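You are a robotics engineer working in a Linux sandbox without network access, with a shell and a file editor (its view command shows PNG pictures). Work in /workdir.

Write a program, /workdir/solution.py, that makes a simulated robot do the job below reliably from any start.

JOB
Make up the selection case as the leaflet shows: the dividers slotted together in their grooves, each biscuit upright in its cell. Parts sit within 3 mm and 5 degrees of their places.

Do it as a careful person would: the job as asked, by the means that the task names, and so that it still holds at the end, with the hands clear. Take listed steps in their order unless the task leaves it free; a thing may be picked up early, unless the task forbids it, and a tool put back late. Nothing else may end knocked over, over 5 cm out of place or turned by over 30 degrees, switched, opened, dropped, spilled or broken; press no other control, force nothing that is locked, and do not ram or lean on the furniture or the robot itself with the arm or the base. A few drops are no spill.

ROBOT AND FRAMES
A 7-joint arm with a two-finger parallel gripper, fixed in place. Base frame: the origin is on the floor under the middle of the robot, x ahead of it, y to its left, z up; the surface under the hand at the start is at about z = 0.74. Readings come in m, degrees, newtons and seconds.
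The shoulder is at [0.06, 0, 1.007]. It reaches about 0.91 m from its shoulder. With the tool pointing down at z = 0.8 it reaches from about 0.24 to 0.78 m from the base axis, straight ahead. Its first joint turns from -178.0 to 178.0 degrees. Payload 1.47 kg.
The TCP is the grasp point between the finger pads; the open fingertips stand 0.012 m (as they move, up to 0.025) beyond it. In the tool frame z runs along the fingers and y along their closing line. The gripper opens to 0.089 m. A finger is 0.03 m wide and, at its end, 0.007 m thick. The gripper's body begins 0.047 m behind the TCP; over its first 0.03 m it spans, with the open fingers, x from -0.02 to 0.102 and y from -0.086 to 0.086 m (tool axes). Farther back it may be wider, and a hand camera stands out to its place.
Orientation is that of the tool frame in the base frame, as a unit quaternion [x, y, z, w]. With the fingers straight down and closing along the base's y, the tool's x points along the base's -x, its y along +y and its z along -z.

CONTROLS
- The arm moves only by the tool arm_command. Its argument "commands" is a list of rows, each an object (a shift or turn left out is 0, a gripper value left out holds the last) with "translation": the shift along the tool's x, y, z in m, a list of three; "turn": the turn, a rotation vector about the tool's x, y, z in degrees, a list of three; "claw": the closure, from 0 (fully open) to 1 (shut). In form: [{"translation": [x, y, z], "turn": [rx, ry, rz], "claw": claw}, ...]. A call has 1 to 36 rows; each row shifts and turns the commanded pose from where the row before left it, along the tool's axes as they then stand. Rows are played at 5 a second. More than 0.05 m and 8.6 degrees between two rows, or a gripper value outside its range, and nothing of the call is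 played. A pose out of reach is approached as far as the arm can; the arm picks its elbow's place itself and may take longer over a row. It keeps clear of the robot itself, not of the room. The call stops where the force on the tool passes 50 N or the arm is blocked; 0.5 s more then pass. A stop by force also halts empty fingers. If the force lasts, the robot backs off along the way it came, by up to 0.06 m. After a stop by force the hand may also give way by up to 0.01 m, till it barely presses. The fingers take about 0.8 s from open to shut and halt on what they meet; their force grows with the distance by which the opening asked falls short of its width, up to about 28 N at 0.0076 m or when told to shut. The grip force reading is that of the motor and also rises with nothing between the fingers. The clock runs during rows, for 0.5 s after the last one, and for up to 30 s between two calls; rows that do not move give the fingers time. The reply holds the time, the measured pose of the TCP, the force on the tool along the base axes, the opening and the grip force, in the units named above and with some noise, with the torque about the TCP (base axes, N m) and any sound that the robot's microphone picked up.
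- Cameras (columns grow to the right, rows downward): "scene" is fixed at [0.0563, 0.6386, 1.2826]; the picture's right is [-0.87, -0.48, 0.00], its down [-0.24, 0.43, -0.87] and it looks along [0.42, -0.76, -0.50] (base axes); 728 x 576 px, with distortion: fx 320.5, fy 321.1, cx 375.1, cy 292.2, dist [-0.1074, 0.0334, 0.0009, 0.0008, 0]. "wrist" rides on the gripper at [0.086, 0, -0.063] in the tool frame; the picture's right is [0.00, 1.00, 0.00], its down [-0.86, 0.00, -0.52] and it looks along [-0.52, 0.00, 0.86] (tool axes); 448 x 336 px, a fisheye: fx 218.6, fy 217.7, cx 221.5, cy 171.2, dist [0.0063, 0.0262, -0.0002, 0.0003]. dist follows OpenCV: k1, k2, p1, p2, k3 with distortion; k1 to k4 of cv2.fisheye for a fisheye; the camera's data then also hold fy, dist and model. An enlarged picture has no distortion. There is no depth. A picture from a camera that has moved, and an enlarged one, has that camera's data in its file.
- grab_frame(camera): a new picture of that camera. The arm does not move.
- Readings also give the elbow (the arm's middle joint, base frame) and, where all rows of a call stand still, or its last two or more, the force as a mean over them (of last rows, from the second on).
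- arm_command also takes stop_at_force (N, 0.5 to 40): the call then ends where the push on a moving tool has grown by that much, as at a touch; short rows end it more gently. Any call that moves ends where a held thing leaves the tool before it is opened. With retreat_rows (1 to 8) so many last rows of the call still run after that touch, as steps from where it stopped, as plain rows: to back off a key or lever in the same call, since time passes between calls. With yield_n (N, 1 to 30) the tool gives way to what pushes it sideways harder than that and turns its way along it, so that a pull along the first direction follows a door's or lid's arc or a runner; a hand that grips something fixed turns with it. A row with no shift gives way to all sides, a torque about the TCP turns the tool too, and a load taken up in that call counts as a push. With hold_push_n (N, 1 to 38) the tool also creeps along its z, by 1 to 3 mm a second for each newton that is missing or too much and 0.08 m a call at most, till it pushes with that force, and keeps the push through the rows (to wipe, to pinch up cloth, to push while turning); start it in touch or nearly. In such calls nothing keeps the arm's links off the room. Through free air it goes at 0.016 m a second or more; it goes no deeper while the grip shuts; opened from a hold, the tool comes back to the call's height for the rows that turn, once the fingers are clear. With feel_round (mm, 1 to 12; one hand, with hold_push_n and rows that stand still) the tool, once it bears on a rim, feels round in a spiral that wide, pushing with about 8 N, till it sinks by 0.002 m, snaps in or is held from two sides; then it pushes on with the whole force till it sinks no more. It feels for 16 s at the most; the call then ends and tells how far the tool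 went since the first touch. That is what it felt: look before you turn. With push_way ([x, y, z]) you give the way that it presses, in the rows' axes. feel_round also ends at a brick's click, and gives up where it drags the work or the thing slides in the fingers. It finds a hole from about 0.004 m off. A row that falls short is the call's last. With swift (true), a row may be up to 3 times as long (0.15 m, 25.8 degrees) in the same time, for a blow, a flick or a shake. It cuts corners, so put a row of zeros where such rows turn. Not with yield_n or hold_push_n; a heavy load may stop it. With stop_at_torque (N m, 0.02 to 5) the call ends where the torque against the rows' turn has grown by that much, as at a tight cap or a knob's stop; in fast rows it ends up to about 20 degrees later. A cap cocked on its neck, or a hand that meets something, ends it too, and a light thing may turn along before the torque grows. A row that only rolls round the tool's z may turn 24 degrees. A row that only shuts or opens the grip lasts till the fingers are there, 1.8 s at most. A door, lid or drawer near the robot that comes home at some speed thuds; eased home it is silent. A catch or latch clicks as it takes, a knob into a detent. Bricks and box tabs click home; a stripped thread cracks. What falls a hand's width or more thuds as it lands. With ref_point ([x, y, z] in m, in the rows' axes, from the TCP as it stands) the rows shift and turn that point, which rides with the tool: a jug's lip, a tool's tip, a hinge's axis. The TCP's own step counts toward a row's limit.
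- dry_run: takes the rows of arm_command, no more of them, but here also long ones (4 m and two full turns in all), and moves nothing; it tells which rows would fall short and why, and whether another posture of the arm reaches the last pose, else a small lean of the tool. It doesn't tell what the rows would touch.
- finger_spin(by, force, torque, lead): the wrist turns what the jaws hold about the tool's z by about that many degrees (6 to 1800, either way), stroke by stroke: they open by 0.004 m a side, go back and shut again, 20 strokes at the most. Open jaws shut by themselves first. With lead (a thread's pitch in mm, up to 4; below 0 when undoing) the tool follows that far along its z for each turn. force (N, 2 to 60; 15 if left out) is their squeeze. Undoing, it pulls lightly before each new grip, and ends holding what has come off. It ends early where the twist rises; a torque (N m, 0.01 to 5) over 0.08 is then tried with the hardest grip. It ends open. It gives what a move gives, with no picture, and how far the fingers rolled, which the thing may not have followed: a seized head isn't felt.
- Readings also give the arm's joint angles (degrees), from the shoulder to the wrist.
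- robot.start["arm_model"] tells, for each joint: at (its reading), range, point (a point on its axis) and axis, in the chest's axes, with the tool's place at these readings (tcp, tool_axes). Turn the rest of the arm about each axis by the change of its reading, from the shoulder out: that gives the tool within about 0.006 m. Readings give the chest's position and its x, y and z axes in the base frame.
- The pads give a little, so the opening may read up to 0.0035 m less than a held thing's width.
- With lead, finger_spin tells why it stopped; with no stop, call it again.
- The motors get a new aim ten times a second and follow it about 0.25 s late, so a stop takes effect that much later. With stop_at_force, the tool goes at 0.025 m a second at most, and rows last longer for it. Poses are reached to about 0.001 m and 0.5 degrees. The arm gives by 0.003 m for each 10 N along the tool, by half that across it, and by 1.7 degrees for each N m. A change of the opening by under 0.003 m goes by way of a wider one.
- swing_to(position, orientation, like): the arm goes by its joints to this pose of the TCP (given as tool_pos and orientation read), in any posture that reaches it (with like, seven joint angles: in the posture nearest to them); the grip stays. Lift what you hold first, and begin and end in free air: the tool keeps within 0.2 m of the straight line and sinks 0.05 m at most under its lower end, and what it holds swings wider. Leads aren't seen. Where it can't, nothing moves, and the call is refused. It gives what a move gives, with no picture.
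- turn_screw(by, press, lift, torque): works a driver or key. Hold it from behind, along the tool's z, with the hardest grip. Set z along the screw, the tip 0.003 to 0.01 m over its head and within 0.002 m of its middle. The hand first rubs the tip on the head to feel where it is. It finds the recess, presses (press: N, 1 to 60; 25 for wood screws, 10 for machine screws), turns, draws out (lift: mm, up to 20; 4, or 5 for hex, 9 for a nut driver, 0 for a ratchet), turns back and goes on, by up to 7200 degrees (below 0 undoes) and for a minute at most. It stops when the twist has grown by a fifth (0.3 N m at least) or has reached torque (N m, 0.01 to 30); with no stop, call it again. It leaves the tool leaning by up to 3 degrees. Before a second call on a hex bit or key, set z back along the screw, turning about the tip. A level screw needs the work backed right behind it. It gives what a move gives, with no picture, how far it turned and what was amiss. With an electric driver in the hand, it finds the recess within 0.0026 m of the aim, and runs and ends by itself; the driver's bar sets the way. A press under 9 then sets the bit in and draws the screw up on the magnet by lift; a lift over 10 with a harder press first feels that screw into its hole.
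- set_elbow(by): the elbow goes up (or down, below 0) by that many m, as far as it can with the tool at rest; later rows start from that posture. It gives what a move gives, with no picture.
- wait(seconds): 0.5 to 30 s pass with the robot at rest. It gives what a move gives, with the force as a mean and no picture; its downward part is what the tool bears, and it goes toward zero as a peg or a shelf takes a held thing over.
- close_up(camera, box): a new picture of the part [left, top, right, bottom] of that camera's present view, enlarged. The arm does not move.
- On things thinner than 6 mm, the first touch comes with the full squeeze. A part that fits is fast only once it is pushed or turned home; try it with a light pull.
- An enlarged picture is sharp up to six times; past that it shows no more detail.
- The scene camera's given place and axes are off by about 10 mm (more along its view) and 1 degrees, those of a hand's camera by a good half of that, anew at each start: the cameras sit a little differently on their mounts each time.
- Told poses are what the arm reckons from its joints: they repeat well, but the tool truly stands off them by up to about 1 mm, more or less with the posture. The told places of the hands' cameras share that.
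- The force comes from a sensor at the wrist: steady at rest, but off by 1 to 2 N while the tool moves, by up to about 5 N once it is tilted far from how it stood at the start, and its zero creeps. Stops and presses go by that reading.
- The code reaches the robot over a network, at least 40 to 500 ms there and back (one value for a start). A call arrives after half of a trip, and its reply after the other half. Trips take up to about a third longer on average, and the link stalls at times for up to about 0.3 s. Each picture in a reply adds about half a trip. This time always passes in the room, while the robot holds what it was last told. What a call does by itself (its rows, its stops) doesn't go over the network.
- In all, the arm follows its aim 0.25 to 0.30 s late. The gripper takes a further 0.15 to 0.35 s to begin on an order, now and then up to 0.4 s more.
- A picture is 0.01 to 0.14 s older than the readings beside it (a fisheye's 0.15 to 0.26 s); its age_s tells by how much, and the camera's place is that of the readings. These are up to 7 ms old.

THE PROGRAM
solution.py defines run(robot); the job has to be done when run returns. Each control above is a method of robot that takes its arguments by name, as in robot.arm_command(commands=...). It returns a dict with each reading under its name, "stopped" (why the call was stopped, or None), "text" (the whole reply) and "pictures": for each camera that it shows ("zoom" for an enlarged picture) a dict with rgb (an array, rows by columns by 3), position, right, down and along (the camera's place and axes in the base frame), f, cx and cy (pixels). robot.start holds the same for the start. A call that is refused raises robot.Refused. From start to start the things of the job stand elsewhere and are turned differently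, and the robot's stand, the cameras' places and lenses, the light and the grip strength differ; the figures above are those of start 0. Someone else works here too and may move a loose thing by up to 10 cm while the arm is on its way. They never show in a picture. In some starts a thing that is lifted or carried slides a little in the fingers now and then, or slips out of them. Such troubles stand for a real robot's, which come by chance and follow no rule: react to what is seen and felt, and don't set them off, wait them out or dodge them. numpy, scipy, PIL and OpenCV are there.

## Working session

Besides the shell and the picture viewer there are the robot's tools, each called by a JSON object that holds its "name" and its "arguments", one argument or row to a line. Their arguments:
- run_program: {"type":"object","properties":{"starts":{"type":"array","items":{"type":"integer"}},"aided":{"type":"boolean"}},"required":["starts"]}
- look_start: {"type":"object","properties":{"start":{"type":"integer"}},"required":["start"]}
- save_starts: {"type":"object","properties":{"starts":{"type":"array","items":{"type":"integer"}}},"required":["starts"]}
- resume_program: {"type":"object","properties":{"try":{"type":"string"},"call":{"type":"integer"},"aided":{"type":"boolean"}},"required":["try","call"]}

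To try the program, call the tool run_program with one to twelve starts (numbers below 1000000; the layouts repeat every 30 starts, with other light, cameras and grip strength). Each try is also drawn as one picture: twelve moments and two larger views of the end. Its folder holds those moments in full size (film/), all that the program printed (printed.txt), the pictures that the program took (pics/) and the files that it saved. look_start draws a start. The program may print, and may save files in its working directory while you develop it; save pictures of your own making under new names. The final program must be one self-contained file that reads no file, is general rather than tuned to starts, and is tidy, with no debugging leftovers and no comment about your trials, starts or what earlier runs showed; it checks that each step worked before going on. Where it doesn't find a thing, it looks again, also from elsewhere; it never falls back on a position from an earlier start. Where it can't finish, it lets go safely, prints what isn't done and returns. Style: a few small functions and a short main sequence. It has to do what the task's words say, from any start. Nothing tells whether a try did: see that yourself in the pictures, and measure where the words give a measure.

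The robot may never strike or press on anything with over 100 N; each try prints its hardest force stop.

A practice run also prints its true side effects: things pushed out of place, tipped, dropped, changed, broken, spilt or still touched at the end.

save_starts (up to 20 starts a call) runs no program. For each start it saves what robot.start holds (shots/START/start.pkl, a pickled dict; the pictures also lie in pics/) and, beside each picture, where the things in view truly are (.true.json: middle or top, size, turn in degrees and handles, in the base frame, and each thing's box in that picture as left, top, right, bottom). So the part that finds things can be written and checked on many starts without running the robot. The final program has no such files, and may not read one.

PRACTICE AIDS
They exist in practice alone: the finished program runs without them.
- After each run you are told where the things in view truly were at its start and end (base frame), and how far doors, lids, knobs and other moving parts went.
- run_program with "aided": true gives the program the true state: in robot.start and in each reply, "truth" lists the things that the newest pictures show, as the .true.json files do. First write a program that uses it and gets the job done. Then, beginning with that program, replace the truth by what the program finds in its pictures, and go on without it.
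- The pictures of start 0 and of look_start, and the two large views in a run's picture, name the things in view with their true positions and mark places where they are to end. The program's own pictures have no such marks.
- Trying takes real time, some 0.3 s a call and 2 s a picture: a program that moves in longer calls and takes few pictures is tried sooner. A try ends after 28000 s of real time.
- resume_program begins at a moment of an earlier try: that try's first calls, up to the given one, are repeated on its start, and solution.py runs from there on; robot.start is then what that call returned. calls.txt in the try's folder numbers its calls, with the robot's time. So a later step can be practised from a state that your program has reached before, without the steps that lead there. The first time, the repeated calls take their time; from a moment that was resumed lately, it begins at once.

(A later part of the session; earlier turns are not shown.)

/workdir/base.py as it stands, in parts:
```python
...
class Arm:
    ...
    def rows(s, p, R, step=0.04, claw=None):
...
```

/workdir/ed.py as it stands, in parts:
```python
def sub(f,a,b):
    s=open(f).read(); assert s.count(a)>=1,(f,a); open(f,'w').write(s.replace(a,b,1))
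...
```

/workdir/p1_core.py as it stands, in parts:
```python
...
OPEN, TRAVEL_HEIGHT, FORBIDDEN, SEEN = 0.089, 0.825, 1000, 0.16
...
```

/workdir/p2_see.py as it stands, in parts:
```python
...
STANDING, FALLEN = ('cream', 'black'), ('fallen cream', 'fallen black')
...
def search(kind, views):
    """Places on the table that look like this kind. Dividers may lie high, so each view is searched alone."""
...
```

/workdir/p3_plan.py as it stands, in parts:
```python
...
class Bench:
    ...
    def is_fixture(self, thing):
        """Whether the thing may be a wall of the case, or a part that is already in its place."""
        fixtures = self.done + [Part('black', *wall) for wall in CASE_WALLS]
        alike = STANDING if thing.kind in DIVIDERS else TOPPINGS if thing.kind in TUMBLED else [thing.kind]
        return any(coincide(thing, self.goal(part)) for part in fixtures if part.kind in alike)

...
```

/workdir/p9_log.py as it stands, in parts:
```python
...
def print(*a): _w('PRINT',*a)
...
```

```bash
cd /workdir && cat p3_plan.py
```

```text
# ---------------------------------------------------------------- reach and clearance

def slack(poses):
    """How much farther than these poses the arm could stretch."""
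    fingers = axes(poses)[..., 2]
    wrist = poses[..., :3] - 0.2468 * fingers - SHOULDER
    along = (wrist * fingers).sum(-1)
    return 0.6488 - np.hypot(along, np.linalg.norm(np.cross(wrist, fingers), axis=-1) - 0.076)


def hand_balls(opening, with_divider):
    """Balls (x, y, z, radius) in the tool frame that cover the fingers, the hand, the camera and the wrist."""
    tip, pad = fingertip(opening), opening / 2
    balls = [(0.012, pad + 0.003, tip - 0.004, 0.004), (-0.012, pad + 0.003, tip - 0.004, 0.004),
             (0.009, pad + 0.006, tip - 0.018, 0.007), (-0.009, pad + 0.006, tip - 0.018, 0.007),
             (0, pad + 0.003, tip - 0.004, 0.004), (0, pad + 0.005, tip - 0.04, 0.016), (0, pad + 0.02, -0.035, 0.016),
             (0, 0.048 + opening / 4, -0.06, 0.018), (0, 0.02, -0.085, 0.04), (0, 0, -0.14, 0.046), (0, 0, -0.2, 0.05),
             (0, 0, -0.27, 0.065), (0.088, 0.005, -0.068, 0.025), (0.06, 0, -0.11, 0.025)]
    balls += [(x, 0, 0.02, 0.012) for x in (-0.085, -0.045, 0.045, 0.085) if with_divider]
    return np.r_[balls, np.multiply(balls, [1, -1, 1, 1])]


def outside(*excesses):
    """The distance to a convex body from how far points are beyond each of its faces; below 0 inside it."""
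    return np.linalg.norm(np.maximum(excesses, 0), axis=0) + np.minimum(np.max(excesses, axis=0), 0)


def backed(poses, distance):
    """The poses drawn back along the fingers."""
    return shifted(poses, -distance * axes(poses)[..., 2])


def reaching(point, beyond, headings, leans, rolls=(0,)):
    """The hand poses that have the point this far beyond the TCP."""
    return backed(grid(*point[:3, None], wrap(np.array(headings)), leans, rolls).reshape(-1, 6), beyond)


def hover(poses):
    return shifted(poses, 0.045 * Z)


def viewpoints(pose, kind):
    """Two poses over a grasp: one shows a thing of this kind from above, the other from farther aside."""
    along, across = sides(pose[3])
    if kind in DIVIDERS:
        return shifted(pose, 0.085 * Z), shifted(pose, 0.06 * Z - 0.055 * np.sign(across @ pose[:3]) * across)
    return shifted(pose, 0.06 * Z - 0.07 * along), hover(pose)


def scoops(place):
    """The hand poses that have one finger under the top edge of a divider that lies on the case's rim."""
    middle = np.r_[place[:2], TABLE + CASE_HEIGHT + DIVIDER_THICK / 2]
    return np.r_[reaching(middle, 0.016, [place[3]], [0], [-45]), reaching(middle, 0.016, [place[3] + 180], [0], [45])]


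def waypoints(corners, step):
    """Poses along straight lines through the corners, at most a row's length and turn apart."""
    way = [corners[0]]
    for corner in corners[1:]:
        change = corner - way[-1]
        count = int(np.ceil(max(np.linalg.norm(change[:3]) / step, np.linalg.norm(change[3:]) / 7)))
        way += list(np.linspace(way[-1], corner, count + 1)[1:])
    return np.array(way)


# ---------------------------------------------------------------- the robot and its table

class Arm:
    """The robot's moves and pictures."""

    def __init__(self, robot):
        self.robot, self.reading, self.asked = robot, robot.start, OPEN
        self.mount, self.tint, self.taken_from, self.stuck = np.zeros(6), np.ones(3), None, False

    @property
    def pose(self):
        turn = Rotation.from_quat(self.reading['orientation']) * Rotation.from_matrix(FINGERS_DOWN)
        heading, roll, pitch = turn.as_euler('ZXY', degrees=True)
        return np.r_[self.reading['tool_pos'], heading, -pitch, roll]

    @property
    def opening(self):
        return self.reading['gripper_width']

    @property
    def holding(self):
        return self.opening > self.asked + 0.0015

    @property
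    def strained(self):
        """Whether the arm has fallen short, its elbow has wandered far round or its wrist has bent over."""
        _, _, upper_arm, _, forearm, wrist, _ = self.reading['joint angles']
        return self.stuck or abs(upper_arm) > 45 or abs(forearm) > 90 or wrist < 0

    def unwind(self):
        """Swings to the pose of rest, with the elbow up and the wrist free to turn both ways."""
        self.stuck = False
        with contextlib.suppress(self.robot.Refused):
            self.reading = self.robot.swing_to(position=REST[:3].tolist(), like=EASY_JOINTS,
                                               orientation=Rotation.from_matrix(axes(REST)).as_quat().tolist())

    def play(self, rows, **options):
        """Plays the rows; tells whether a touch ended them."""
        for first in range(0, len(rows), 36):
            self.reading = self.robot.arm_command(commands=rows[first:first + 36], **options)
            stopped = self.reading['stopped']
            if stopped and 'as was asked' in stopped:
                return True
            if stopped:
                self.reading = self.robot.wait(seconds=1)  # the fingers' reading counts only once they are at rest
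                raise Trouble(stopped)
        return False

    def move(self, *corners, step=0.035, **options):
        """Goes along straight lines through the corners; tells whether a touch ended that."""
        way = waypoints([self.pose, *corners], step)
        rows = [{'translation': (axes(a).T @ (b - a)[:3]).tolist(),
                 'turn': Rotation.from_matrix(axes(a).T @ axes(b)).as_rotvec(degrees=True).tolist()}
                for a, b in zip(way, way[1:])]
        touched = self.play(rows + [{}, {}], **options)
        if not touched and np.linalg.norm(self.pose[:3] - way[-1, :3]) > 0.008:
            self.stuck = True
            raise Trouble('the arm fell short of its aim')
        return touched

    def settle(self, pose):
        """Goes to the pose and takes up most of what it is then off by."""
        self.move(pose, step=0.02)
        error = self.pose - pose
        if np.abs(error[:3]).max() > 0.0006 or np.abs(error[3:]).max() > 0.2:
            self.move(pose + error / 2)

    def lower(self, pose, force=3):
        """Sinks gently to the pose or to a touch; tells how far above the pose it ended."""
        self.move(pose, step=0.003, stop_at_force=force)
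        return self.pose[2] - pose[2]

    def grip(self, opening):
        if opening != self.asked:
            self.asked = opening
            self.play([{'claw': 1 - opening / OPEN}])

    def look(self):
        picture = self.robot.grab_frame(camera='wrist')['pictures']['wrist']
        return View(picture, self.pose, self.opening, self.mount, self.tint)


class Bench:
    """What is known of the table, and the choice of poses and ways that keep clear of what stands on it."""

    def __init__(self, arm):
        self.arm, self.case, self.leaflet, self.mishap = arm, None, None, SHOULDER
        self.views, self.loose, self.done = [], [], []

    def goal(self, part):
        offset = PITCH * np.array([part.along, part.across]) @ sides(self.case[3])
        return np.r_[self.case[:2] + offset[:2], part.foot, self.case[3] + part.turn]

    def over_case(self, place, margin=0):
        return np.abs(relative(place, self.case)).max() < CASE_HALF + margin

    def biscuits(self):
        return [thing.place for thing in self.loose if thing.kind in TOPPINGS and thing.score > 0.3]

    def look_from(self, pose):
        """A picture from this pose, or from as near to it as the arm's reach and the leaflet allow."""
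        poses = pose - np.outer(np.arange(0, 0.2, 0.005), np.eye(6)[0])
        self.travel(poses[np.argmax((slack(poses) > 0.005) & (self.clearance(poses, self.arm.opening) > 0.005))])
        return self.arm.look()

    def ease_arm(self):
        """Takes a strained arm up into free air and unwinds it."""
        if self.arm.strained:
            with contextlib.suppress(Trouble):
                self.travel(np.r_[REST[:3], self.arm.pose[3:]])
            self.arm.unwind()

    def scan(self, shift):
        """Pictures the whole table from above, and finds the case and the leaflet."""
        self.views = []
        for y in np.linspace(-0.27, 0.39, 4)[::-1 if self.arm.pose[1] > 0.06 else 1]:
            self.views.append(self.look_from(np.array([0.6 - abs(shift), y + shift, 1.02, 90, 15, 0])))
        self.find_furniture()
        self.ease_arm()

    def find_furniture(self):
        found = [next(candidates(kind, self.views, BENCH_MIDDLE, (*BENCH_SPAN[:2], turn)), None)
                 for kind, turn in (('case', 45), ('leaflet', 24))]
        if not all(thing and thing.score > 0.25 for thing in found):
            raise Trouble('the case or the leaflet is not to be seen')
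        case = measure('case', found[0].place, self.views).place
        case[3] = grain_yaw(case, self.views) if self.case is None else self.case[3] + wrap(case[3] - self.case[3], 90)
        self.case, self.leaflet = case, found[1].place

    def case_views(self):
        """Pictures of the whole case from two opposite sides."""
        headings = (90, -90) if self.arm.pose[3] > 0 else (-90, 90)
        return [self.look_from(np.r_[self.case[:2], 0.9, heading, 0, 0]) for heading in headings]

    def track_case(self, views):
        """Measures the case afresh in close views; tells whether it is still where it was."""
        seen = measure('case', self.case, views)
        steady = apart(seen.place, self.case) < 0.003
        if seen.score >= SEEN:
            self.case = seen.place
        return seen.score >= SEEN and steady

    def tune_camera(self, shift):
        """Learns the camera's colour cast from the grey table, and its true place on the hand from the case."""
        self.scan(shift)
        rgb = np.concatenate([view.picture['rgb'][20:200, 60:330].reshape(-1, 3) for view in self.views]) + 1.0
        self.arm.tint = np.median(rgb / rgb[:, 1:2], axis=0)
        views = [View(view.picture, view.pose, view.opening, np.zeros(6), self.arm.tint)
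                 for view in self.views + self.case_views()]
        mount, self.case = calibrate(views, self.case)
        if not all(self.track_case([view]) for view in views[-2:]):
            raise Trouble('the views of the case disagree')
        self.arm.mount, self.views, self.case = mount, views[:-2], None
        self.find_furniture()
        self.list_loose([*STANDING, *TOPPINGS])

    def survey(self, shift=0.0):
        """Looks afresh for all the parts that are still wanted, however they stand or lie."""
        self.scan(shift)
        wanted = {part.kind for part in PARTS if part not in self.done}
        self.list_loose([kind for kind in (*DIVIDERS, *TOPPINGS, *TUMBLED) if kind.split()[-1] in wanted])

    def list_loose(self, kinds):
        """Lists the likeliest places for each kind; a divider is likelier where the hand last lost something."""
        self.loose = []
        for kind in kinds:
            found = [Thing(kind, place, score + 0.15 * (kind in DIVIDERS and apart(place, self.mishap) < 0.1))
                     for _, place, score in search(kind, self.views)]
            for thing in itertools.islice(filter(self.plausible, sorted(found, key=lambda thing: -thing.score)), 4):
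                self.loose.append(thing)

    def is_fixture(self, thing):
        """Whether the thing may be a wall of the case, or a part that is already in its place."""
        fixtures = self.done + [Part('black', *wall) for wall in CASE_WALLS]
        alike = STANDING if thing.kind in DIVIDERS else TOPPINGS if thing.kind in TUMBLED else [thing.kind]
        return any(coincide(thing, self.goal(part)) for part in fixtures if part.kind in alike)

    def plausible(self, thing):
        """Rules out the leaflet's prints, what is built into the case, and what is listed already."""
        kind, place, score = thing
        back, side = relative(place, self.leaflet)
        if back > -0.02 and abs(side) < LEAFLET_HALF + 0.02:
            return False
        if self.is_fixture(thing) and not (kind in FALLEN and score > 0.42):
            return False
        if kind not in DIVIDERS:
            return kind in TUMBLED or has_topping(kind, place, self.views)
        rivals = [other for other in self.loose if other.kind == kind or other.score > score]
        return not any(coincide(thing, rival.place) for rival in rivals)

    def take_guess(self, kind):
        """The likeliest loose thing of this kind, struck off the list: one on the case first, a hemmed-in one last."""
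        def urgency(thing):
            on_case = self.over_case(thing.place, 0.07 * (kind in STANDING))
            neighbours = [other.place for other in self.loose if other.kind == HEMMED_BY.get(thing.kind)]
            hemmed_in = any(apart(neighbour, thing.place) < 0.055 for neighbour in neighbours[:2])
            return thing.score + (thing.score > 0.32) * (0.3 + 0.3 * on_case - 0.3 * hemmed_in)

        best = max((thing for thing in self.loose if thing.kind.endswith(kind)), key=urgency, default=None)
        self.loose = [thing for thing in self.loose if thing is not best]
        return best

    def free_spot(self, place, grasp):
        """A plain piece of table or tray, within easy reach, to which a far or tumbled biscuit can be brought."""
        right = min(other[1] for other in self.biscuits() + [place])
        plane = grid(np.arange(0.45, 0.78, 0.003), np.arange(right - 0.03, place[1] + 0.15, 0.003), [TABLE])[:, :, 0]
        shade = np.log(np.nan_to_num(top_view(self.views, plane))[..., 2] + 10)
        rough = ndimage.maximum_filter(ndimage.gaussian_gradient_magnitude(shade, 1), 21, mode='constant', cval=1)
        spots, rough = plane[::2, ::2].reshape(-1, 3), rough[::2, ::2].ravel()
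        poses = shifted(np.tile(grasp, (len(spots), 1)), spots - place[:3])
        cost = self.effort(poses, 0.054, place) + 1000 * rough + 100 * np.abs(apart(spots, SHOULDER) - 0.6)
        return np.r_[spots[cost.argmin()], 0]

    def corner(self, kind):
        """A level rest for a dropped divider: across the case's nearest corner, where a finger gets under its edge."""
        rests = [Part(kind, *1.11 * sides(turn)[1, :2], turn, TABLE + CASE_HEIGHT) for turn in range(45, 360, 90)]
        return min(rests, key=lambda rest: apart(self.goal(rest), SHOULDER))

    def clearance(self, poses, opening, target=None):
        """The hand's room in each pose: from the leaflet and, near a target, from the low things round that."""
        if self.leaflet is None:
            return np.ones(len(poses))
        balls = hand_balls(opening, opening < 0.025)
        points = poses[:, None, :3] + balls[:, :3] @ axes(poses).swapaxes(1, 2)
        height = points[..., 2] - TABLE
        back, side = np.moveaxis(relative(points, self.leaflet), -1, 0)
        cos, sin, _ = bearing(LEAFLET_SLANT)
        gaps = [outside(height * sin - back * cos, np.abs(side) - LEAFLET_HALF, height - LEAFLET_HEIGHT) - 0.006]
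        if target is not None:
            gaps.append(height + 0.004)
            gaps += [outside(apart(points, other) - BISCUIT_RADIUS, points[..., 2] - other[2] - BISCUIT_HEIGHT)
                     for other in self.biscuits() if apart(other, target) > 0.025]
            if not self.over_case(target):
                gaps.append(outside(np.abs(relative(points, self.case)).max(-1) - CASE_HALF, height - CASE_HEIGHT))
        return (np.min(gaps, axis=0) - balls[:, 3]).min(1)

    def effort(self, poses, opening, target):
        """How awkward it is to work on the target in each pose; FORBIDDEN or more where it can't be done."""
        stages = (poses, hover(poses))
        room = np.min([self.clearance(stage, opening, target) for stage in stages], axis=0)
        reach = np.min([slack(stage) for stage in stages], axis=0)
        x, y, _, heading, lean, roll = poses.T
        twist = np.abs(heading - np.degrees(np.arctan2(y, x - SHOULDER[0])))
        turning = np.abs(np.abs(heading) - 90) + np.abs(heading - self.arm.pose[3])
        barred = (self.clearance(poses, opening) < -0.004) | (reach < 0.006) | (twist > 140)
        cramped = np.maximum(0.008 - room, 0)
        return np.abs(lean) + 5 * np.abs(roll) + 0.02 * turning + 4000 * cramped + FORBIDDEN * barred

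    def choose(self, poses, opening, target, extra=0):
        effort = self.effort(poses, opening, target)
        if effort.min() >= FORBIDDEN:
            raise OutOfReach('the hand cannot get there')
        return poses[(effort + extra).argmin()]

    def travel(self, goal):
        """Takes the shortest way, over the things on the table, that leaves the leaflet alone."""
        def cost(corners):
            way = waypoints(corners, 0.015)
            cramped = np.maximum(0.02 - self.clearance(way, self.arm.opening), 0)
            strained = 5 * np.maximum(0.003 - slack(way), 0) + np.maximum(0.22 - apart(way, SHOULDER), 0)
            return apart(way[1:], way[:-1]).sum() + 2000 * ((cramped + strained) ** 2).sum()

        first, last = (shifted(pose, max(TRAVEL_HEIGHT - pose[2], 0) * Z) for pose in (self.arm.pose, goal))
        detours = [0 * Z] + [length * bearing(angle) for length in (0.05, 0.12, 0.22) for angle in (180, 215)]
        ways = ([first, shifted(first, a), shifted(last, b), last] for a in detours for b in detours)
        self.arm.move(*min(ways, key=cost), goal)
```

```bash
cd /workdir && cat p4_job.py
```

```text
# ---------------------------------------------------------------- handling

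# The hand poses in which a thing can be taken, the fingers' opening as they come, squeeze and leave, and the widest
# opening that they can show with nothing but that thing between them.
Hold = namedtuple('Hold', 'poses wide shut free widest', defaults=[0.046])
BY_FACES, BY_EDGES = (0.026, 0.0, 0.02, 0.0065), (0.033, 0.02, 0.033, 0.0265)


def hold_for(bench, thing):
    kind, place, _ = thing
    foot, lengthwise = place[:3], place[3] + np.array([0, 180])
    if kind in STANDING:
        return Hold(reaching(foot + 0.018 * Z, 0.014, lengthwise, range(0, 36, 5), (0, -3, 3)), *BY_FACES)
    if kind in FALLEN:
        return Hold(reaching(foot - 0.004 * Z, 0.0247, lengthwise, range(0, 36, 5)), *BY_EDGES)
    if bench.over_case(place) and foot[2] < CASE_FLOOR + 0.01:
        inward = -np.clip(wrap(relative(place, bench.case), PITCH), -0.0025, 0.0025) @ sides(bench.case[3])
        tips, headings = np.r_[foot[:2], CASE_FLOOR + 0.0185] + inward, bench.case[3] + np.arange(0, 360, 90)
        return Hold(reaching(tips, 0.0237, headings, range(0, 21, 5)), 0.0425, 0.032, 0.0425)
    if kind in TUMBLED:
        return Hold(reaching(foot + 0.015 * Z, 0.016, lengthwise, (-15, 20, 40, 60)), 0.064, 0.033, 0.054)
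    headings = range(-150, 151, 10)
    return Hold(np.r_[reaching(foot + 0.0155 * Z, 0.0237, headings, range(0, 21, 5)),
                      reaching(foot + 0.0175 * Z, 0.018, headings, range(25, 71, 5))], 0.054, 0.034, 0.0425)


def landings(thing, grasp, goal):
    """The hand poses that bring a thing, taken with this grasp, onto the goal."""
    kind, place, _ = thing
    if kind in FALLEN:
        turns = np.array([180 * (abs(wrap(grasp[3] - place[3])) > 90)])
    else:
        turns = np.arange(0, 360, 180 if kind in STANDING else 90)
    held = (grasp[:3] - place[:3]) @ sides(grasp[3])[0], grasp[2] - place[2] - 0.012
    turned = grid(wrap(goal[3] + turns), [grasp[4]], (0, -3, 3) if kind in STANDING else [0]).reshape(-1, 3)
    offsets = Rotation.from_euler('ZX', turned[:, ::2], degrees=True).apply([held[0], 0, held[1]])
    return np.c_[goal[:3] + 0.012 * Z + offsets, turned]


def plan_grasp(bench, thing, part):
    """The grasp that suits both the taking and the placing."""
    hold, goal = hold_for(bench, thing), bench.goal(bench.corner(thing.kind) if thing.kind in FALLEN else part)
    ends = np.concatenate([landings(thing, grasp, goal) for grasp in hold.poses])
    placing = bench.effort(ends, hold.free, goal).reshape(len(hold.poses), -1).min(1)
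    return bench.choose(hold.poses, hold.wide, thing.place, np.minimum(placing, 100))


def approach(arm, bench, guess, part, sidestep):
    """Confirms and measures a thing from two sides. Gives it, with the hand near its grasp, or else None."""
    def look_at(thing, which):
        pose = viewpoints(plan_grasp(bench, thing, part), part.kind)[which]
        return bench.look_from(shifted(pose, sidestep * bearing(pose[3]) + abs(sidestep) * Z))

    arm.grip(hold_for(bench, guess).wide)
    above = look_at(guess, 0)
    cup = next(cups(guess.kind, [above], guess.place, (0.05, 0.05)), None) if guess.kind in TUMBLED else None
    kinds = [kind for kind in SEARCHES if kind.endswith(part.kind)]
    thing = max((sight(kind, guess.place, above) for kind in kinds), key=lambda thing: thing.score)
    if thing.score >= SEEN and thing.kind in FALLEN:
        return thing
    if thing.score < SEEN or bench.is_fixture(thing):
        return cup
    aside = look_at(thing, 1)
    if bench.over_case(thing.place):
        bench.track_case([above, aside])
    thing = triangulate(thing, above, aside)
    return thing if thing.score >= SEEN and flank_fits(thing, aside) else cup


def guesses(bench, kind):
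    """Where a thing of this kind may be: first as last known, then as fresh looks round the table suggest."""
    for shift, count in ((None, 1), (0.0, 4), (0.075, 6), (-0.075, 8)):
        if shift is not None:
            bench.survey(shift)
        yield from filter(None, (bench.take_guess(kind) for _ in range(count)))


def find(arm, bench, part):
    """Goes to a thing of the part's kind. Glare or shadow can hide it, so a likely place gets several looks."""
    for guess in guesses(bench, part.kind):
        for sidestep in (0, 0.03, -0.03) if guess.score > 0.35 else [0]:
            with contextlib.suppress(OutOfReach):
                thing = approach(arm, bench, guess, part, sidestep)
                if thing:
                    return thing
    raise Missing('it is not to be found within reach')


def sits_at(thing, goal, tolerance):
    kind, place, score = thing
    aligned = kind in TOPPINGS or abs(wrap(place[3] - goal[3], 360 if kind in FALLEN else 180)) < 5
    down = place[2] - goal[2] < (0.004 if kind in STANDING else 0.025 if kind in FALLEN else 0.01)
    return score >= SEEN and aligned and down and apart(place, goal) < tolerance


def release(arm, opening):
    arm.grip(opening)
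    arm.move(backed(arm.pose, 0.022), hover(arm.pose), step=0.02)


def pick(arm, bench, hold, grasps, leeway=0.01):
    """Tries the grasps in turn, each to within the leeway of its depth, and lifts. Gives the pose that took hold."""
    for grasp in grasps:
        bench.travel(hover(grasp))
        arm.grip(hold.wide)
        arm.settle(backed(grasp, 0.012 + leeway))
        short = arm.lower(grasp, force=4)
        if short < leeway:
            if short > 0.0015:
                arm.move(shifted(arm.pose, 0.0005 * Z))
            arm.grip(hold.shut)
        if arm.holding and arm.opening < hold.widest:
            arm.taken_from = arm.pose, hold.wide
            arm.move(shifted(arm.pose, 0.025 * Z), step=0.01)
            return arm.taken_from[0]
        release(arm, hold.wide)
    raise EmptyHanded('the fingers did not get hold of it')


def set_down(arm, bench, pose, opening):
    bench.travel(hover(pose))
    arm.lower(shifted(pose, -0.006 * Z))
    release(arm, opening)


def put_aside(arm, bench, thing, grasp):
    """Sets a held biscuit down where it is easy to take; a tumbled one gets a quarter turn on the way."""
    if thing.kind in TUMBLED:
        grasp = reaching(thing.place[:3] + 0.012 * Z, 0.016, [0], [62])[0]
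    spot = bench.free_spot(thing.place, grasp)
    set_down(arm, bench, shifted(grasp, spot[:3] - thing.place[:3]), 0.054)
    return Thing(thing.kind, spot, 1.0)


def carry(arm, bench, part, thing, grasp, opening):
    """Brings the held thing over its goal, and gives its landing pose once the case is seen to be there."""
    def landing():
        return bench.choose(landings(thing, grasp, bench.goal(part)), opening, bench.goal(part))

    for attempt in range(5):
        views = [bench.look_from(pose) for pose in viewpoints(landing(), 'case')]
        if not arm.holding:
            raise Trouble('it slipped out of the fingers')
        if bench.track_case(views):
            return landing()
        if attempt % 2:
            bench.survey()
    raise Trouble('the case cannot be measured')


def slot_in(arm, landing):
    """Pushes a divider home; where it catches, it is tried a little farther along."""
    for nudge in (0, 0.0015, -0.0015, 0.003, -0.003):
        aim = shifted(landing, nudge * bearing(landing[3]) - 0.002 * Z)
        arm.settle(shifted(aim, 0.038 * Z))
        height = arm.lower(aim, force=5)
        for _ in range(2):
            if height > 0.006:
                height = arm.lower(aim, force=6)
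        if height < 0.01:
            break


def stand_in(arm, landing):
    """Lowers a thing in the case, as deep as the fingers fit between the walls."""
    tips = landing[2] + fingertip(arm.opening) * axes(landing)[2, 2] - CASE_FLOOR
    aim = shifted(landing, max(0.018 - tips, 0) * Z)
    arm.settle(shifted(aim, 0.03 * Z))
    if arm.lower(aim) > 0.009 and arm.lower(aim) > 0.009:
        raise Trouble('something is in its way in the case')
    if apart(arm.pose, aim) > 0.0004:
        arm.move(np.r_[aim[:2], arm.pose[2:]])


def drag_clear(arm, bench, grasp):
    """Feels which side of a fallen divider is blocked, and draws it the other way with the fingertips on its face."""
    def feel(shift):
        bench.travel(hover(shifted(grasp, shift)))
        return arm.lower(shifted(grasp, shift - 0.02 * Z))

    arm.grip(0.0)
    away = min(np.outer([0.02, -0.02], sides(grasp[3])[1]), key=feel)
    feel(0 * Z)
    pressed = shifted(arm.pose, -0.003 * Z)
    arm.move(pressed, shifted(pressed, 0.8 * away), step=0.003, stop_at_force=12)
    arm.move(hover(arm.pose))


def rescue(arm, bench, thing):
    """Lays or stands a dropped divider across a corner of the case. Gives it as it should then be."""
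    hold, rest = hold_for(bench, thing), bench.corner(thing.kind)
    middle = plan_grasp(bench, thing, rest)
    aside, deeper = [0.05, 0.0035] @ sides(middle[3]), -0.015 * Z * (thing.kind in FALLEN)
    grasps = np.array([shifted(middle, shift) for shift in (0 * Z, deeper, deeper + aside, deeper - aside)])
    try:
        grasp = pick(arm, bench, hold, grasps[bench.effort(grasps, hold.wide, thing.place) < FORBIDDEN], leeway=0.035)
    except EmptyHanded:
        if thing.kind in FALLEN:
            drag_clear(arm, bench, middle)
        raise
    arm.move(hover(arm.pose))
    set_down(arm, bench, carry(arm, bench, rest, thing, grasp, hold.free), hold.free)
    return Thing(thing.kind, bench.goal(rest), 1.0)


def stand_up(arm, bench, kind, place):
    """Turns a divider that lies across the case's corner onto its edge there. Gives it as it should then be."""
    hold, rest = Hold(scoops(place), *BY_FACES), bench.goal(bench.corner(kind))
    grasp = bench.choose(hold.poses, hold.wide, place)
    upright = np.r_[rest[:3] + 0.032 * Z, grasp[3], 0, 0]
    bench.travel(hover(upright))
    pick(arm, bench, hold, [grasp], leeway=0.02)
    set_down(arm, bench, upright, hold.free)
    return Thing(kind, rest, 1.0)


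def bring(arm, bench, part, thing):
    """Takes the thing to the part's place, or to a halt on the way there. Gives it as it should then stand."""
    astray = thing.kind in FALLEN or thing.kind in STANDING and thing.place[2] > RACK_FLOOR + 0.004
    if astray and not sits_at(thing, bench.goal(bench.corner(thing.kind)), 0.007):
        return rescue(arm, bench, thing)
    if thing.kind in FALLEN:
        return stand_up(arm, bench, part.kind, thing.place)
    hold = hold_for(bench, thing)
    grasp = pick(arm, bench, hold, [plan_grasp(bench, thing, part)])
    if thing.kind in TUMBLED or thing.kind in TOPPINGS and grasp[4] > 22:  # such a lean does not fit into a cell
        return put_aside(arm, bench, thing, grasp)
    landing = carry(arm, bench, part, thing, grasp, hold.free)
    (slot_in if part.kind in STANDING else stand_in)(arm, landing)
    release(arm, hold.free)
    return Thing(part.kind, bench.goal(part), 1.0)


def free_hand(arm, bench):
    """Puts back what a failed step left in the hand; an arm that stays strained does so without turning it."""
    bench.ease_arm()
    if arm.holding:
        pose, opening = arm.taken_from
        set_down(arm, bench, np.r_[pose[:3], arm.pose[3:]] if arm.strained else pose, opening)
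        bench.ease_arm()


def title(part):
    return f'{part.kind} {"divider" if part.kind in STANDING else "biscuit"} for place {part.along, part.across}'


def install(arm, bench, part):
    """Fetches the part and puts it in the case, till it is seen to sit in its place; tells whether it does."""
    for attempt in range(15):
        try:
            free_hand(arm, bench)
            thing = find(arm, bench, part)
            tolerance = 0.02 if part.kind in STANDING else 0.002 if attempt < 5 else 0.0025
            if thing.kind == part.kind and sits_at(thing, bench.goal(part), tolerance):
                bench.done.append(part)
                return True
            moved = bring(arm, bench, part, thing)
            bench.loose.append(moved)
        except Trouble as trouble:
            print(f'{title(part)}: {trouble}')
            if isinstance(trouble, Missing):
                break
            bench.loose, bench.mishap = [], arm.pose
    return False


# ---------------------------------------------------------------- the job

def get_ready(arm, bench):
    arm.unwind()
    for shift in (0.0, 0.0, 0.06):
        with contextlib.suppress(Trouble):
            return bench.tune_camera(shift)
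    raise Trouble('the case cannot be made out')


def fill_case(arm, bench):
    for part in PARTS:
        if part not in bench.done and not install(arm, bench, part) and part.kind in STANDING:
            raise Trouble('the biscuits cannot go in without the dividers')


def look_over(arm, bench):
    """Checks the filled case, and sees again to each biscuit that no longer seems to sit in its place."""
    free_hand(arm, bench)
    arm.grip(OPEN)
    views = bench.case_views()
    if not bench.track_case(views):
        bench.survey()
    for part in [part for part in bench.done if part.kind in TOPPINGS
                 and not sits_at(measure(part.kind, bench.goal(part), views), bench.goal(part), 0.0022)]:
        bench.done.remove(part)
        bench.loose.append(Thing(part.kind, bench.goal(part), 1.0))
        install(arm, bench, part)


def run(robot):
    arm = Arm(robot)
    bench = Bench(arm)
    try:
        get_ready(arm, bench)
        fill_case(arm, bench)
        look_over(arm, bench)
    except Exception as trouble:  # whatever it is, the hand still has to be freed and taken clear
        print(f'Stopped: {trouble}')
    with contextlib.suppress(Trouble, robot.Refused):
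        free_hand(arm, bench)
        bench.travel(REST)
    left = [title(part) for part in PARTS if part not in bench.done]
    print('Not done: ' + ', '.join(left) if left else 'The selection case is made up.')
```

```bash
cd /workdir && cat ed.py rep.py dev.py p9_log.py build.py && ls t_*.py inj_*.py
```

```text
def sub(f,a,b):
    s=open(f).read(); assert s.count(a)>=1,(f,a); open(f,'w').write(s.replace(a,b,1))
def between(f,a,b,new):
    s=open(f).read(); i=s.index(a); j=s.index(b,i) if b else len(s); open(f,'w').write(s[:i]+new+s[j:])
import sys,glob,re
for f in sorted(glob.glob(f'runs/{sys.argv[1]}*/trace.txt'),key=lambda f:int(re.search(r'start(\d+)',f)[1])):
    T=open(f).read().split('\n'); print(f.split('/')[1],'scans',sum(l.endswith(' scan') for l in T),'picks',sum(' picked' in l for l in T),'miss',sum(' sight' in l and 'fallen' not in l and float(re.search(r' s(-?[\d.]+)',l[14:])[1])<0.18 for l in T))
    for i,l in enumerate(T):
        if re.search('PRINT (?!The sel)|SHORT|SOUND|END|SITS False|top_to_left',l): print('  ',l[:170])
        if 'CRASH' in l: print('\n'.join(T[-6:]))
import pickle,numpy as np,cv2,sys,time
from mont import mont
np.set_printoptions(suppress=True, linewidth=220, precision=2)
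for f in ('p1_core.py','p2_see.py','p3_plan.py'):
    try: exec(compile(open(f).read(),f,'exec'))
    except FileNotFoundError: pass
def data():
    F=pickle.load(open('fish.pkl','rb')); M=pickle.load(open('mounts.pkl','rb'))
    for r in F:
        for p in F[r]: p['mount'],p['tint']=M[r]; p['run']=r[9:]
    return F
def V(p,cal=True): return View(p,p['pose'],p['width'],p['mount']*cal,p['tint'])
def place(t): return np.r_[t['centre'][:2],t['foot_top_z'][0],t['yaw']]
def true(p,name,near=None):
    near=p['pose'] if near is None else near
    return min((place(t) for t in p['truth'] if t['name']==name),key=lambda q:apart(q,near))
N={'selection case':'case','cream divider':'cream','black divider':'black','lemon round':'lemon','jam drop':'jam','chocolate cup':'chocolate','pistachio macaron':'pistachio','iced gem':'gem'}
def logs(*pre):
    import glob
    from lib import load
    out={}
    for q in pre:
        for d in sorted(glob.glob(f'runs/{q}*')):
            r=d[5:]; out[r]=load(r)
            for i,p in enumerate(out[r]): p['mount'],p['tint']=out[r][-1]['mount'],out[r][-1]['tint']; p['run']=r; p['i']=i
    return out
def truths(p,kind): return [place(t) for t in p['truth'] if N.get(t['name'])==kind]
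def scans(L):
    S=[p for p in L if p['tag'].endswith('scan')]; return [S[i:i+4] for i in range(0,len(S)-3,4)]
def bgr(p): return p['rgb'][...,::-1].copy()
def crop(p,c,R=30,k=3,pts=()):
    v=V(p); c=v.pixels(c).round().astype(int)
    im=cv2.resize(cv2.getRectSubPix(bgr(p),(2*R+1,2*R+1),(float(c[0]),float(c[1]))),None,fx=k,fy=k,interpolation=cv2.INTER_CUBIC)
    for q in (v.pixels(pts) if len(pts) else ()): cv2.circle(im,tuple(((q-c+R+0.5)*k-0.5).round().astype(int)),1,(255,0,0),-1)
    return im


# ================= development only =================
import pickle as _pk, traceback as _tb, time as _time
np.set_printoptions(suppress=True, linewidth=220, precision=4)
_N={'selection case':'case','cream divider':'cream','black divider':'black','lemon round':'lemon','jam drop':'jam','chocolate cup':'chocolate','pistachio macaron':'pistachio','iced gem':'gem'}
_f=open('trace.txt','w'); _G={'truth':[],'log':[],'t':0,'tag':''}; _print=print
def _w(*a): _print('%6.1f'%_G['t'],*a,file=_f,flush=True)
def print(*a): _w('PRINT',*a)
def _true(kind,p):
    T=[t for t in _G['truth'] if _N.get(t['name'])==kind.split()[-1]]
    return min(T,key=lambda t:np.hypot(*(np.array(t['centre'][:2])-p[:2]))) if T else None
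def _err(th):
    t=_true(th.kind,th.place); s='%s %s s%.2f'%(th.kind,th.place,th.score)
    if t: s+=' err %s dyaw %.1f tilt %s'%(((th.place[:3]-np.r_[t['centre'][:2],t['foot_top_z'][0]])*1e3).round(1),wrap(th.place[3]-t['yaw'],180)*(th.kind not in TOPPINGS),t['tilt'])
    return s
def _hook(owner,name,before=None,after=None):
    get=(lambda:owner[name]) if isinstance(owner,dict) else (lambda:getattr(owner,name))
    try: fn=get()
    except (KeyError,AttributeError): return
    def g(*a,**k):
        if before: before(*a,**k)
        old=_G['tag']; _G['tag']=old+'/'+name
        try: r=fn(*a,**k)
        finally: _G['tag']=old
        if after: after(r,*a,**k)
        return r
    owner.__setitem__(name,g) if isinstance(owner,dict) else setattr(owner,name,g)
class _Robot:
    def __init__(s,r): s.r=r; s.start=r.start; s.Refused=r.Refused
    def __getattr__(s,n):
        def g(**k):
            r=getattr(s.r,n)(**k); _G['t']=r.get('time_s',_G['t'])
            if r.get('truth') and n=='grab_frame': _G['truth']=r['truth']
            if 'short' in r['text']: _w('SHORT',r['text'][:300],r['joint angles'])
            if 'thud' in r['text'] or 'click' in r['text']: _w('SOUND',r['text'][-120:])
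            if r.get('stopped') and 'as was asked' not in r['stopped']: _w('STOP',r['stopped'][:80],r['tool_pos'],r['gripper_width'])
            return r
        return g
def _looked(v,arm):
    _G['log'].append(dict(v.picture,rgb=cv2.imencode('.png',v.picture['rgb'])[1],tag=_G['tag'],part=tuple(_G.get('part',())),pose=v.pose,width=v.opening,mount=arm.mount,tint=arm.tint,truth=_G['truth'],time=_G['t'],joints=arm.reading['joint angles']))
_g=globals()
_hook(Arm,'look',after=_looked)
_hook(Bench,'__init__',after=lambda r,b,a:_G.update(bench=b,arm=a))
_hook(Arm,'lower',after=lambda r,a,p,**k:_w('   lower',((a.pose-p)[:3]*1e3).round(1),a.reading['ft_force']))
_hook(Bench,'scan',before=lambda *a:_w('scan'))
_hook(Bench,'list_loose',after=lambda r,b,*a:_w('loose',' '.join('%s(%.2f,%.2f)%.2f'%(t.kind[:3]+t.kind[4:7]*(' ' in t.kind),*t.place[:2],t.score) for t in b.loose)))
_hook(Bench,'free_spot',after=lambda r,*a:_w('  spot',r))
_hook(_g,'calibrate',after=lambda r,*a:_w('cal',r))
_hook(_g,'measure',after=lambda r,*a,**k:'sight' in _G['tag'] or 'triang' in _G['tag'] or _w('  measure',len(_G['log'])-1,_G['tag'].split('/')[-1],_err(r)))
_hook(_g,'sight',after=lambda r,*a,**k:_w('  sight',len(_G['log'])-1,_err(r)))
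_hook(_g,'triangulate',after=lambda r,*a,**k:_w('  tri',len(_G['log'])-1,_err(r)))
_hook(Arm,'unwind',before=lambda a:_w('UNWIND',a.pose.round(2),a.reading['joint angles']),after=lambda r,a:a.strained and _w('PRINT REFUSED SWING'))
_hook(_g,'stand_in',after=lambda r,a,p:_w('   stood',((a.pose-p)[:3]*1e3).round(1)))
_hook(_g,'install',before=lambda a,b,p:(_G.update(part=p),_w('INSTALL',tuple(p))))
_hook(_g,'pick',after=lambda r,a,*x,**k:_w('  picked',r,a.opening,a.reading['grasp_force']))
_hook(_g,'sits_at',after=lambda r,t,g,tol:apart(t.place,g)<0.03 and _w('  SITS',r,t.kind,(np.r_[relative(t.place,g),t.place[2]-g[2]]*1e3).round(1),'s%.2f'%t.score))
_hook(_g,'approach',after=lambda r,*a:r and r.kind in FALLEN and _w('  top_to_left',r.place,round(r.score,2),{k:v for k,v in (_true(r.kind,r.place) or {}).items() if k in('tilt','foot_top_z')}))
for _n in ('set_down','look_over','drag_clear','rescue'): _hook(_g,_n,before=lambda *a,_n=_n,**k:_w('  '+_n.upper()))
#INJECT
_run=run
def run(robot):
    try:
        _run(_Robot(robot)); _G['arm'].look(); b=_G['bench']; C=_true('case',b.case)
        if C:
            b.case=np.r_[C['centre'][:2],TABLE,b.case[3]+wrap(C['yaw']-b.case[3],180)]; o=[]
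            for p in PARTS:
                g=b.goal(p); t=_true(p.kind,g); o.append((np.linalg.norm(np.r_[t['centre'][:2],t['foot_top_z'][0]]-g[:3])*1e3,t['tilt']) if t else (999,0))
            _w('END',np.array(o)[:,0].round(1),'tilt',np.array(o)[:,1].max(),'cpu',round(_time.process_time()))
    except Exception: _w('CRASH',_tb.format_exc())
    finally: _pk.dump(_G['log'],open('log.pkl','wb'))
import sys
s=''.join(open(f).read() for f in ('p1_core.py','p2_see.py','p3_plan.py','p4_job.py'))
if sys.argv[1:]!=['final']: s+=open('p9_log.py').read().replace('#INJECT',''.join(open(f).read() for f in sys.argv[1:]))
open('solution.py','w').write(s); compile(s,'solution.py','exec'); print(s.count('\n'),'lines')
inj_bis.py
inj_div.py
inj_drag.py
inj_drop.py
inj_elbow.py
inj_probe.py
inj_tumble.py
inj_turn.py
t_acc.py
t_acc2.py
t_bias.py
t_bias2.py
t_bias3.py
t_bias4.py
t_bias5.py
t_bis.py
t_bis2.py
t_cal.py
t_col.py
t_col2.py
t_det.py
t_det2.py
t_det3.py
t_det4.py
t_det5.py
t_div.py
t_div2.py
t_div3.py
t_face.py
t_fal.py
t_fal2.py
t_fal3.py
t_fing.py
t_fit.py
t_fit2.py
t_im.py
t_list.py
t_none.py
t_notch.py
t_plan.py
t_prof.py
t_sc.py
t_surv.py
t_surv2.py
t_surv3.py
t_tri.py
t_tum.py
t_v.py
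t_x.py
```

```bash
cd /workdir && ls -t t_bias*.py | head -3; cat $(ls -t t_bias*.py | head -1); cat tr.py
```

```text
t_bias5.py
t_bias4.py
t_bias3.py
from dev import *
from lib import load,bgr
def fit(L):
    A=np.concatenate([np.c_[axes(p['pose']),np.eye(3)] for p in L]); y=np.concatenate([p['position']-p['pose'][:3] for p in L])
    x=np.linalg.lstsq(A,y,rcond=None)[0]
    R=[Rotation.from_matrix(axes(p['pose']).T@np.stack([p[k] for k in ('right','down','along')],1)) for p in L]
    M=Rotation.concatenate(R).mean(); d=np.array([(M.inv()*r).as_rotvec(degrees=True) for r in R])
    return (x*1e3).round(2),((A@x-y).reshape(-1,3).std(0)*1e3).round(2),d.std(0)
print(*fit(load('011_start32')))
F=data()
for r in F: print(r,*fit(F[r]))
import sys,re
T=open(f'runs/{sys.argv[1]}/trace.txt').read().split('\n'); a,b=map(float,sys.argv[2:4]); skip=sys.argv[4] if len(sys.argv)>4 else 'scan|loose|measure'
for l in T:
    try: t=float(l[:6])
    except ValueError: continue
    if a<=t<=b and not re.search(skip,l):
        if ' sight' in l and float(re.search(r' s(-?[\d.]+)',l[14:])[1])<0.1: continue
        l=re.sub(r'(\.\d{3})\d',r'\1',re.sub(r' +',' ',l)); print(l[:150])
```

```bash
cd /workdir && python3 - <<'E'
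from ed import *
sub('p4_job.py',"""    if thing.score >= SEEN and thing.kind in FALLEN:
        return thing
""","""    if thing.kind in FALLEN and thing.score >= (2 * SEEN if bench.is_fixture(thing) else SEEN):
        return thing
""")
E
cat > t_cell.py <<'E'
import glob,re,sys,numpy as np,collections
np.set_printoptions(suppress=True,precision=2,linewidth=200)
A=collections.defaultdict(list)
for f in sorted(sum([glob.glob(f'runs/{q}*/trace.txt') for q in sys.argv[1:]],[])):
    T=open(f).read().split('\n'); rows=[]; 
    for i,l in enumerate(T):
        if 'SITS' in l and ' tri ' in T[i-1] and 'cream' not in l and 'black' not in l:
            e=np.array(re.search(r'err \[(.*?)\]',T[i-1])[1].split(),float)
            c=np.array(re.search(r'err \[(.*?)\]',T[i-2])[1].split(),float) if 'case' in T[i-2] else np.full(3,np.nan)
            k=l.split()[3]; rows.append(np.r_[e,c[:2],(e-c)[:2]]); A[k].append(rows[-1])
    if rows: rows=np.array(rows); print(f.split('/')[1],len(rows),np.nanmean(rows,0),np.nanstd(rows,0)[[0,1,2,5,6]])
for k in A: print(k,len(A[k]),np.nanmean(A[k],0),np.nanstd(A[k],0))
E
python3 t_cell.py 033 024 023
```

```text
023_start100 9 [-1.07  0.14  0.81 -0.91  0.04 -0.16  0.1 ] [0.32 0.49 1.12 0.39 0.54]
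023_start101 9 [-0.23 -0.07 -0.42 -0.46 -0.38  0.22  0.31] [0.5  0.39 0.78 0.4  0.67]
023_start90 9 [-0.56  0.88  0.42 -0.4   0.51 -0.16  0.37] [0.7  0.29 0.85 0.54 0.5 ]
023_start91 9 [ 0.34 -0.62 -0.12  0.53 -0.91 -0.19  0.29] [0.84 0.45 1.23 0.78 0.43]
023_start92 9 [-0.71  0.08  1.92 -0.4  -0.96 -0.31  1.03] [0.37 0.2  1.23 0.37 0.32]
023_start93 10 [-1.39 -0.23  0.97 -1.14  0.09 -0.25 -0.32] [0.46 0.5  1.37 0.36 0.51]
023_start94 10 [-0.29 -0.06  0.97 -0.07 -0.75 -0.22  0.69] [0.38 0.43 1.34 0.34 0.48]
023_start95 9 [-0.37 -0.02  1.1   0.06 -0.82 -0.42  0.8 ] [0.42 0.25 1.26 0.55 0.21]
023_start96 9 [ 0.03 -0.24 -0.16 -0.11  0.3   0.14 -0.54] [0.3  0.44 0.95 0.39 0.41]
023_start97 9 [-0.1   0.29  0.41  0.43  0.72 -0.53 -0.43] [0.27 0.27 0.92 0.44 0.32]
023_start98 9 [-0.24 -0.71  0.71 -0.22 -1.16 -0.02  0.44] [0.53 0.31 1.09 0.58 0.32]
023_start99 9 [ 0.72 -0.36  0.64  1.14 -0.7  -0.42  0.34] [0.26 0.54 1.58 0.51 0.67]
024_start108 9 [-0.27  0.36  0.19  0.68  0.23 -0.94  0.12] [0.37 0.39 1.29 0.49 0.45]
024_start109 9 [-0.24 -0.11  0.82  0.33 -0.1  -0.58 -0.01] [0.42 0.5  1.45 0.65 0.53]
024_start31 9 [-0.28 -0.43  0.32 -0.17 -0.4  -0.11 -0.03] [0.42 0.27 0.79 0.38 0.29]
024_start32 9 [ 0.01  0.39  0.81 -0.01  0.44  0.02 -0.06] [0.26 0.33 1.35 0.31 0.37]
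024_start33 9 [-0.12 -0.17 -0.73  0.07 -0.46 -0.19  0.29] [0.54 0.48 0.61 0.58 0.44]
024_start34 10 [-0.55  0.37  0.47 -0.05  0.02 -0.5   0.35] [0.34 0.43 1.08 0.74 0.49]
024_start37 9 [ 0.33 -0.33  1.64  0.36 -1.17 -0.02  0.83] [0.5  0.39 1.37 0.37 0.41]
024_start41 10 [ 0.11  0.4   0.34 -0.31 -0.01  0.42  0.41] [0.27 0.4  1.21 0.31 0.41]
024_start46 10 [ 0.47 -0.82 -0.04  0.28 -0.81  0.19 -0.01] [0.42 0.27 0.81 0.47 0.23]
024_start60 9 [ 0.6  -0.13  0.3  -0.04  0.37  0.64 -0.5 ] [0.36 0.27 1.   0.41 0.37]
033_start102 10 [-1.1   1.09  0.9  -0.61  0.51 -0.49  0.58] [0.4  0.34 0.83 0.52 0.41]
033_start103 12 [-1.11 -0.14  0.97 -0.62 -0.77 -0.48  0.62] [0.47 0.54 1.2  0.56 0.62]
033_start105 9 [ 0.54 -0.28  1.58  1.32 -0.77 -0.78  0.49] [0.37 0.51 1.55 0.39 0.45]
033_start106 9 [-0.02 -0.11  0.29 -0.46 -0.1   0.43 -0.01] [0.37 0.36 1.1  0.38 0.34]
033_start107 9 [ 0.78  0.72 -0.63  0.81  0.22 -0.03  0.5 ] [0.5  0.23 0.59 0.54 0.31]
033_start151 9 [-0.01  0.46  0.13  0.41 -0.14 -0.42  0.6 ] [0.41 0.47 1.26 0.52 0.44]
033_start154 9 [ 0.28  0.02  1.08  0.29 -0.6  -0.01  0.62] [0.43 0.28 1.27 0.55 0.27]
033_start157 9 [-0.59  0.19  0.92  0.04  0.28 -0.63 -0.09] [0.47 0.46 1.34 0.52 0.38]
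033_start161 9 [ 0.12 -0.18  0.02  0.38 -0.2  -0.26  0.02] [0.36 0.36 0.87 0.54 0.48]
033_start168 15 [-0.67 -0.31  0.34 -0.03 -0.22 -0.64 -0.09] [0.57 0.3  1.57 0.64 0.54]
033_start169 9 [ 0.1  -0.81  1.2   0.73 -0.97 -0.63  0.16] [0.37 0.41 1.25 0.47 0.41]
lemon 39 [-0.11 -0.23  0.65 -0.03 -0.18 -0.08 -0.05] [0.75 0.56 0.75 0.58 0.49 0.62 0.53]
jam 68 [-0.38  0.11  0.51 -0.05 -0.29 -0.33  0.4 ] [0.65 0.53 0.77 0.62 0.59 0.66 0.6 ]
chocolate 68 [-0.15 -0.17 -0.22 -0.03 -0.29 -0.12  0.12] [0.6  0.58 0.72 0.6  0.56 0.54 0.52]
pistachio 70 [-0.27  0.06  2.12  0.1  -0.23 -0.37  0.3 ] [0.73 0.6  1.41 0.58 0.63 0.7  0.65]
gem 67 [-0.01 -0.   -0.31  0.18 -0.3  -0.19  0.29] [0.72 0.61 0.8  0.7  0.61 0.48 0.5 ]
```

```bash
cd /workdir && grep -n "INSTALL" runs/033_start168/trace.txt | head -20; python3 tr.py 033_start168 205 420 'scan|loose|sight' | head -70
```

```text
9:  28.4 INSTALL ('cream', 0, 0.5, 0, 0.746)
22:  76.1 INSTALL ('cream', 0, -0.5, 0, 0.746)
35: 115.3 INSTALL ('black', 0.5, 0, 90, 0.746)
49: 158.6 INSTALL ('black', -0.5, 0, 90, 0.746)
62: 198.4 INSTALL ('lemon', 0, 0, 0, 0.746)
122: 464.4 INSTALL ('jam', -1, 0, 0, 0.746)
134: 505.2 INSTALL ('jam', 1, 0, 0, 0.746)
172: 686.4 INSTALL ('chocolate', 0, 1, 0, 0.746)
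184: 727.6 INSTALL ('chocolate', 0, -1, 0, 0.746)
205: 813.4 INSTALL ('pistachio', -1, 1, 0, 0.746)
217: 853.6 INSTALL ('pistachio', 1, -1, 0, 0.746)
229: 893.9 INSTALL ('gem', 1, 1, 0, 0.746)
241: 934.4 INSTALL ('gem', -1, -1, 0, 0.746)
273: 984.8 INSTALL ('lemon', 0, 0, 0, 0.746)
 206.4 tri 31 lemon [ 0.731 -0.055 0.743 0. ] s0.39 err [-0.6 -0.2 -0.7] dyaw -0.0 tilt 0
 214.2 lower [-0.1 -0.2 -0.2] [0.4, -0.2, 0.5]
 217.7 picked [ 0.731 -0.055 0.782 90.486 -0.163 -0.323] 0.04 13.9
 222.6 measure 33 install case [ 0.731 0.205 0.74 -2. ] s0.39 err [-0.6 0. 0. ] dyaw 0.0 tilt 0
 229.4 lower [0.6 0.5 0.5] [0.0, -0.4, -0.3]
 230.8 stood [-0.3 0.1 3. ]
 238.6 measure 35 approach case [ 0.730 0.205 0.74 -2. ] s0.44 err [-0.3 0.1 0. ] dyaw 0.0 tilt 0
 238.6 tri 35 lemon [0.727 0.205 0.748 0. ] s0.45 err [-1.2 -0.1 2.2] dyaw -0.0 tilt 0
 238.6 SITS False lemon [-3. 0.7 2.2] s0.45
 246.5 lower [ 1.6 -0.2 3.1] [-0.7, -0.7, 3.6]
 251.2 picked [ 0.732 0.205 0.791 87.892 0.250 -0.400] 0.036 10.7
 253.3 STOP stopped in row 6: the held thing left the tool; the commanded pose is now the me [0.727, 0.136, 0.848] 0.033
 255.1 PRINT lemon biscuit for place (0, 0): stopped in row 6: the held thing left the tool; the commanded pose is now the measured one
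 287.1 measure 41 approach case [ 0.731 0.205 0.74 -1.9 ] s0.44 err [0. 0.1 0. ] dyaw 0.1 tilt 0
 287.1 tri 41 lemon [0.736 0.204 0.746 0. ] s0.37 err [ 0.4 -0.7 0.1] dyaw -0.0 tilt 0
 287.1 SITS False lemon [ 5.3 -0.6 0.1] s0.37
 294.9 lower [1.8 0.2 4.9] [0.3, -0.2, 0.3]
 301.4 PRINT lemon biscuit for place (0, 0): the fingers did not get hold of it
 331.9 measure 47 approach case [ 0.731 0.205 0.74 -2. ] s0.45 err [0. 0.1 0. ] dyaw 0.0 tilt 0
 331.9 tri 47 lemon [0.736 0.204 0.747 0. ] s0.38 err [ 0.1 -0.2 1.6] dyaw -0.0 tilt 0
 331.9 SITS False lemon [ 5.1 -0.1 1.6] s0.38
 339.4 lower [ 0.1 -0.5 5. ] [0.0, 0.0, -0.2]
 345.6 PRINT lemon biscuit for place (0, 0): the fingers did not get hold of it
 375.1 measure 53 approach case [ 0.730 0.205 0.74 -1.95 ] s0.45 err [-0.2 0.2 0. ] dyaw 0.0 tilt 0
 375.1 tri 53 lemon [0.734 0.204 0.746 0. ] s0.37 err [-0.3 -0.3 0.8] dyaw -0.0 tilt 0
 375.1 SITS False lemon [ 3.9 -0.4 0.8] s0.37
 382.8 lower [ 1.1 -0. 4.8] [-1.4, -0.4, 1.1]
 388.9 PRINT lemon biscuit for place (0, 0): the fingers did not get hold of it
 419.3 measure 59 approach case [ 0.730 0.205 0.74 -2. ] s0.46 err [-0.3 -0. 0. ] dyaw 0.0 tilt 0
 419.3 tri 59 lemon [0.733 0.204 0.747 0. ] s0.39 err [-1.1 -0.2 1.3] dyaw -0.0 tilt 0
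 419.3 SITS False lemon [ 3.2 -0.1 1.3] s0.39
```

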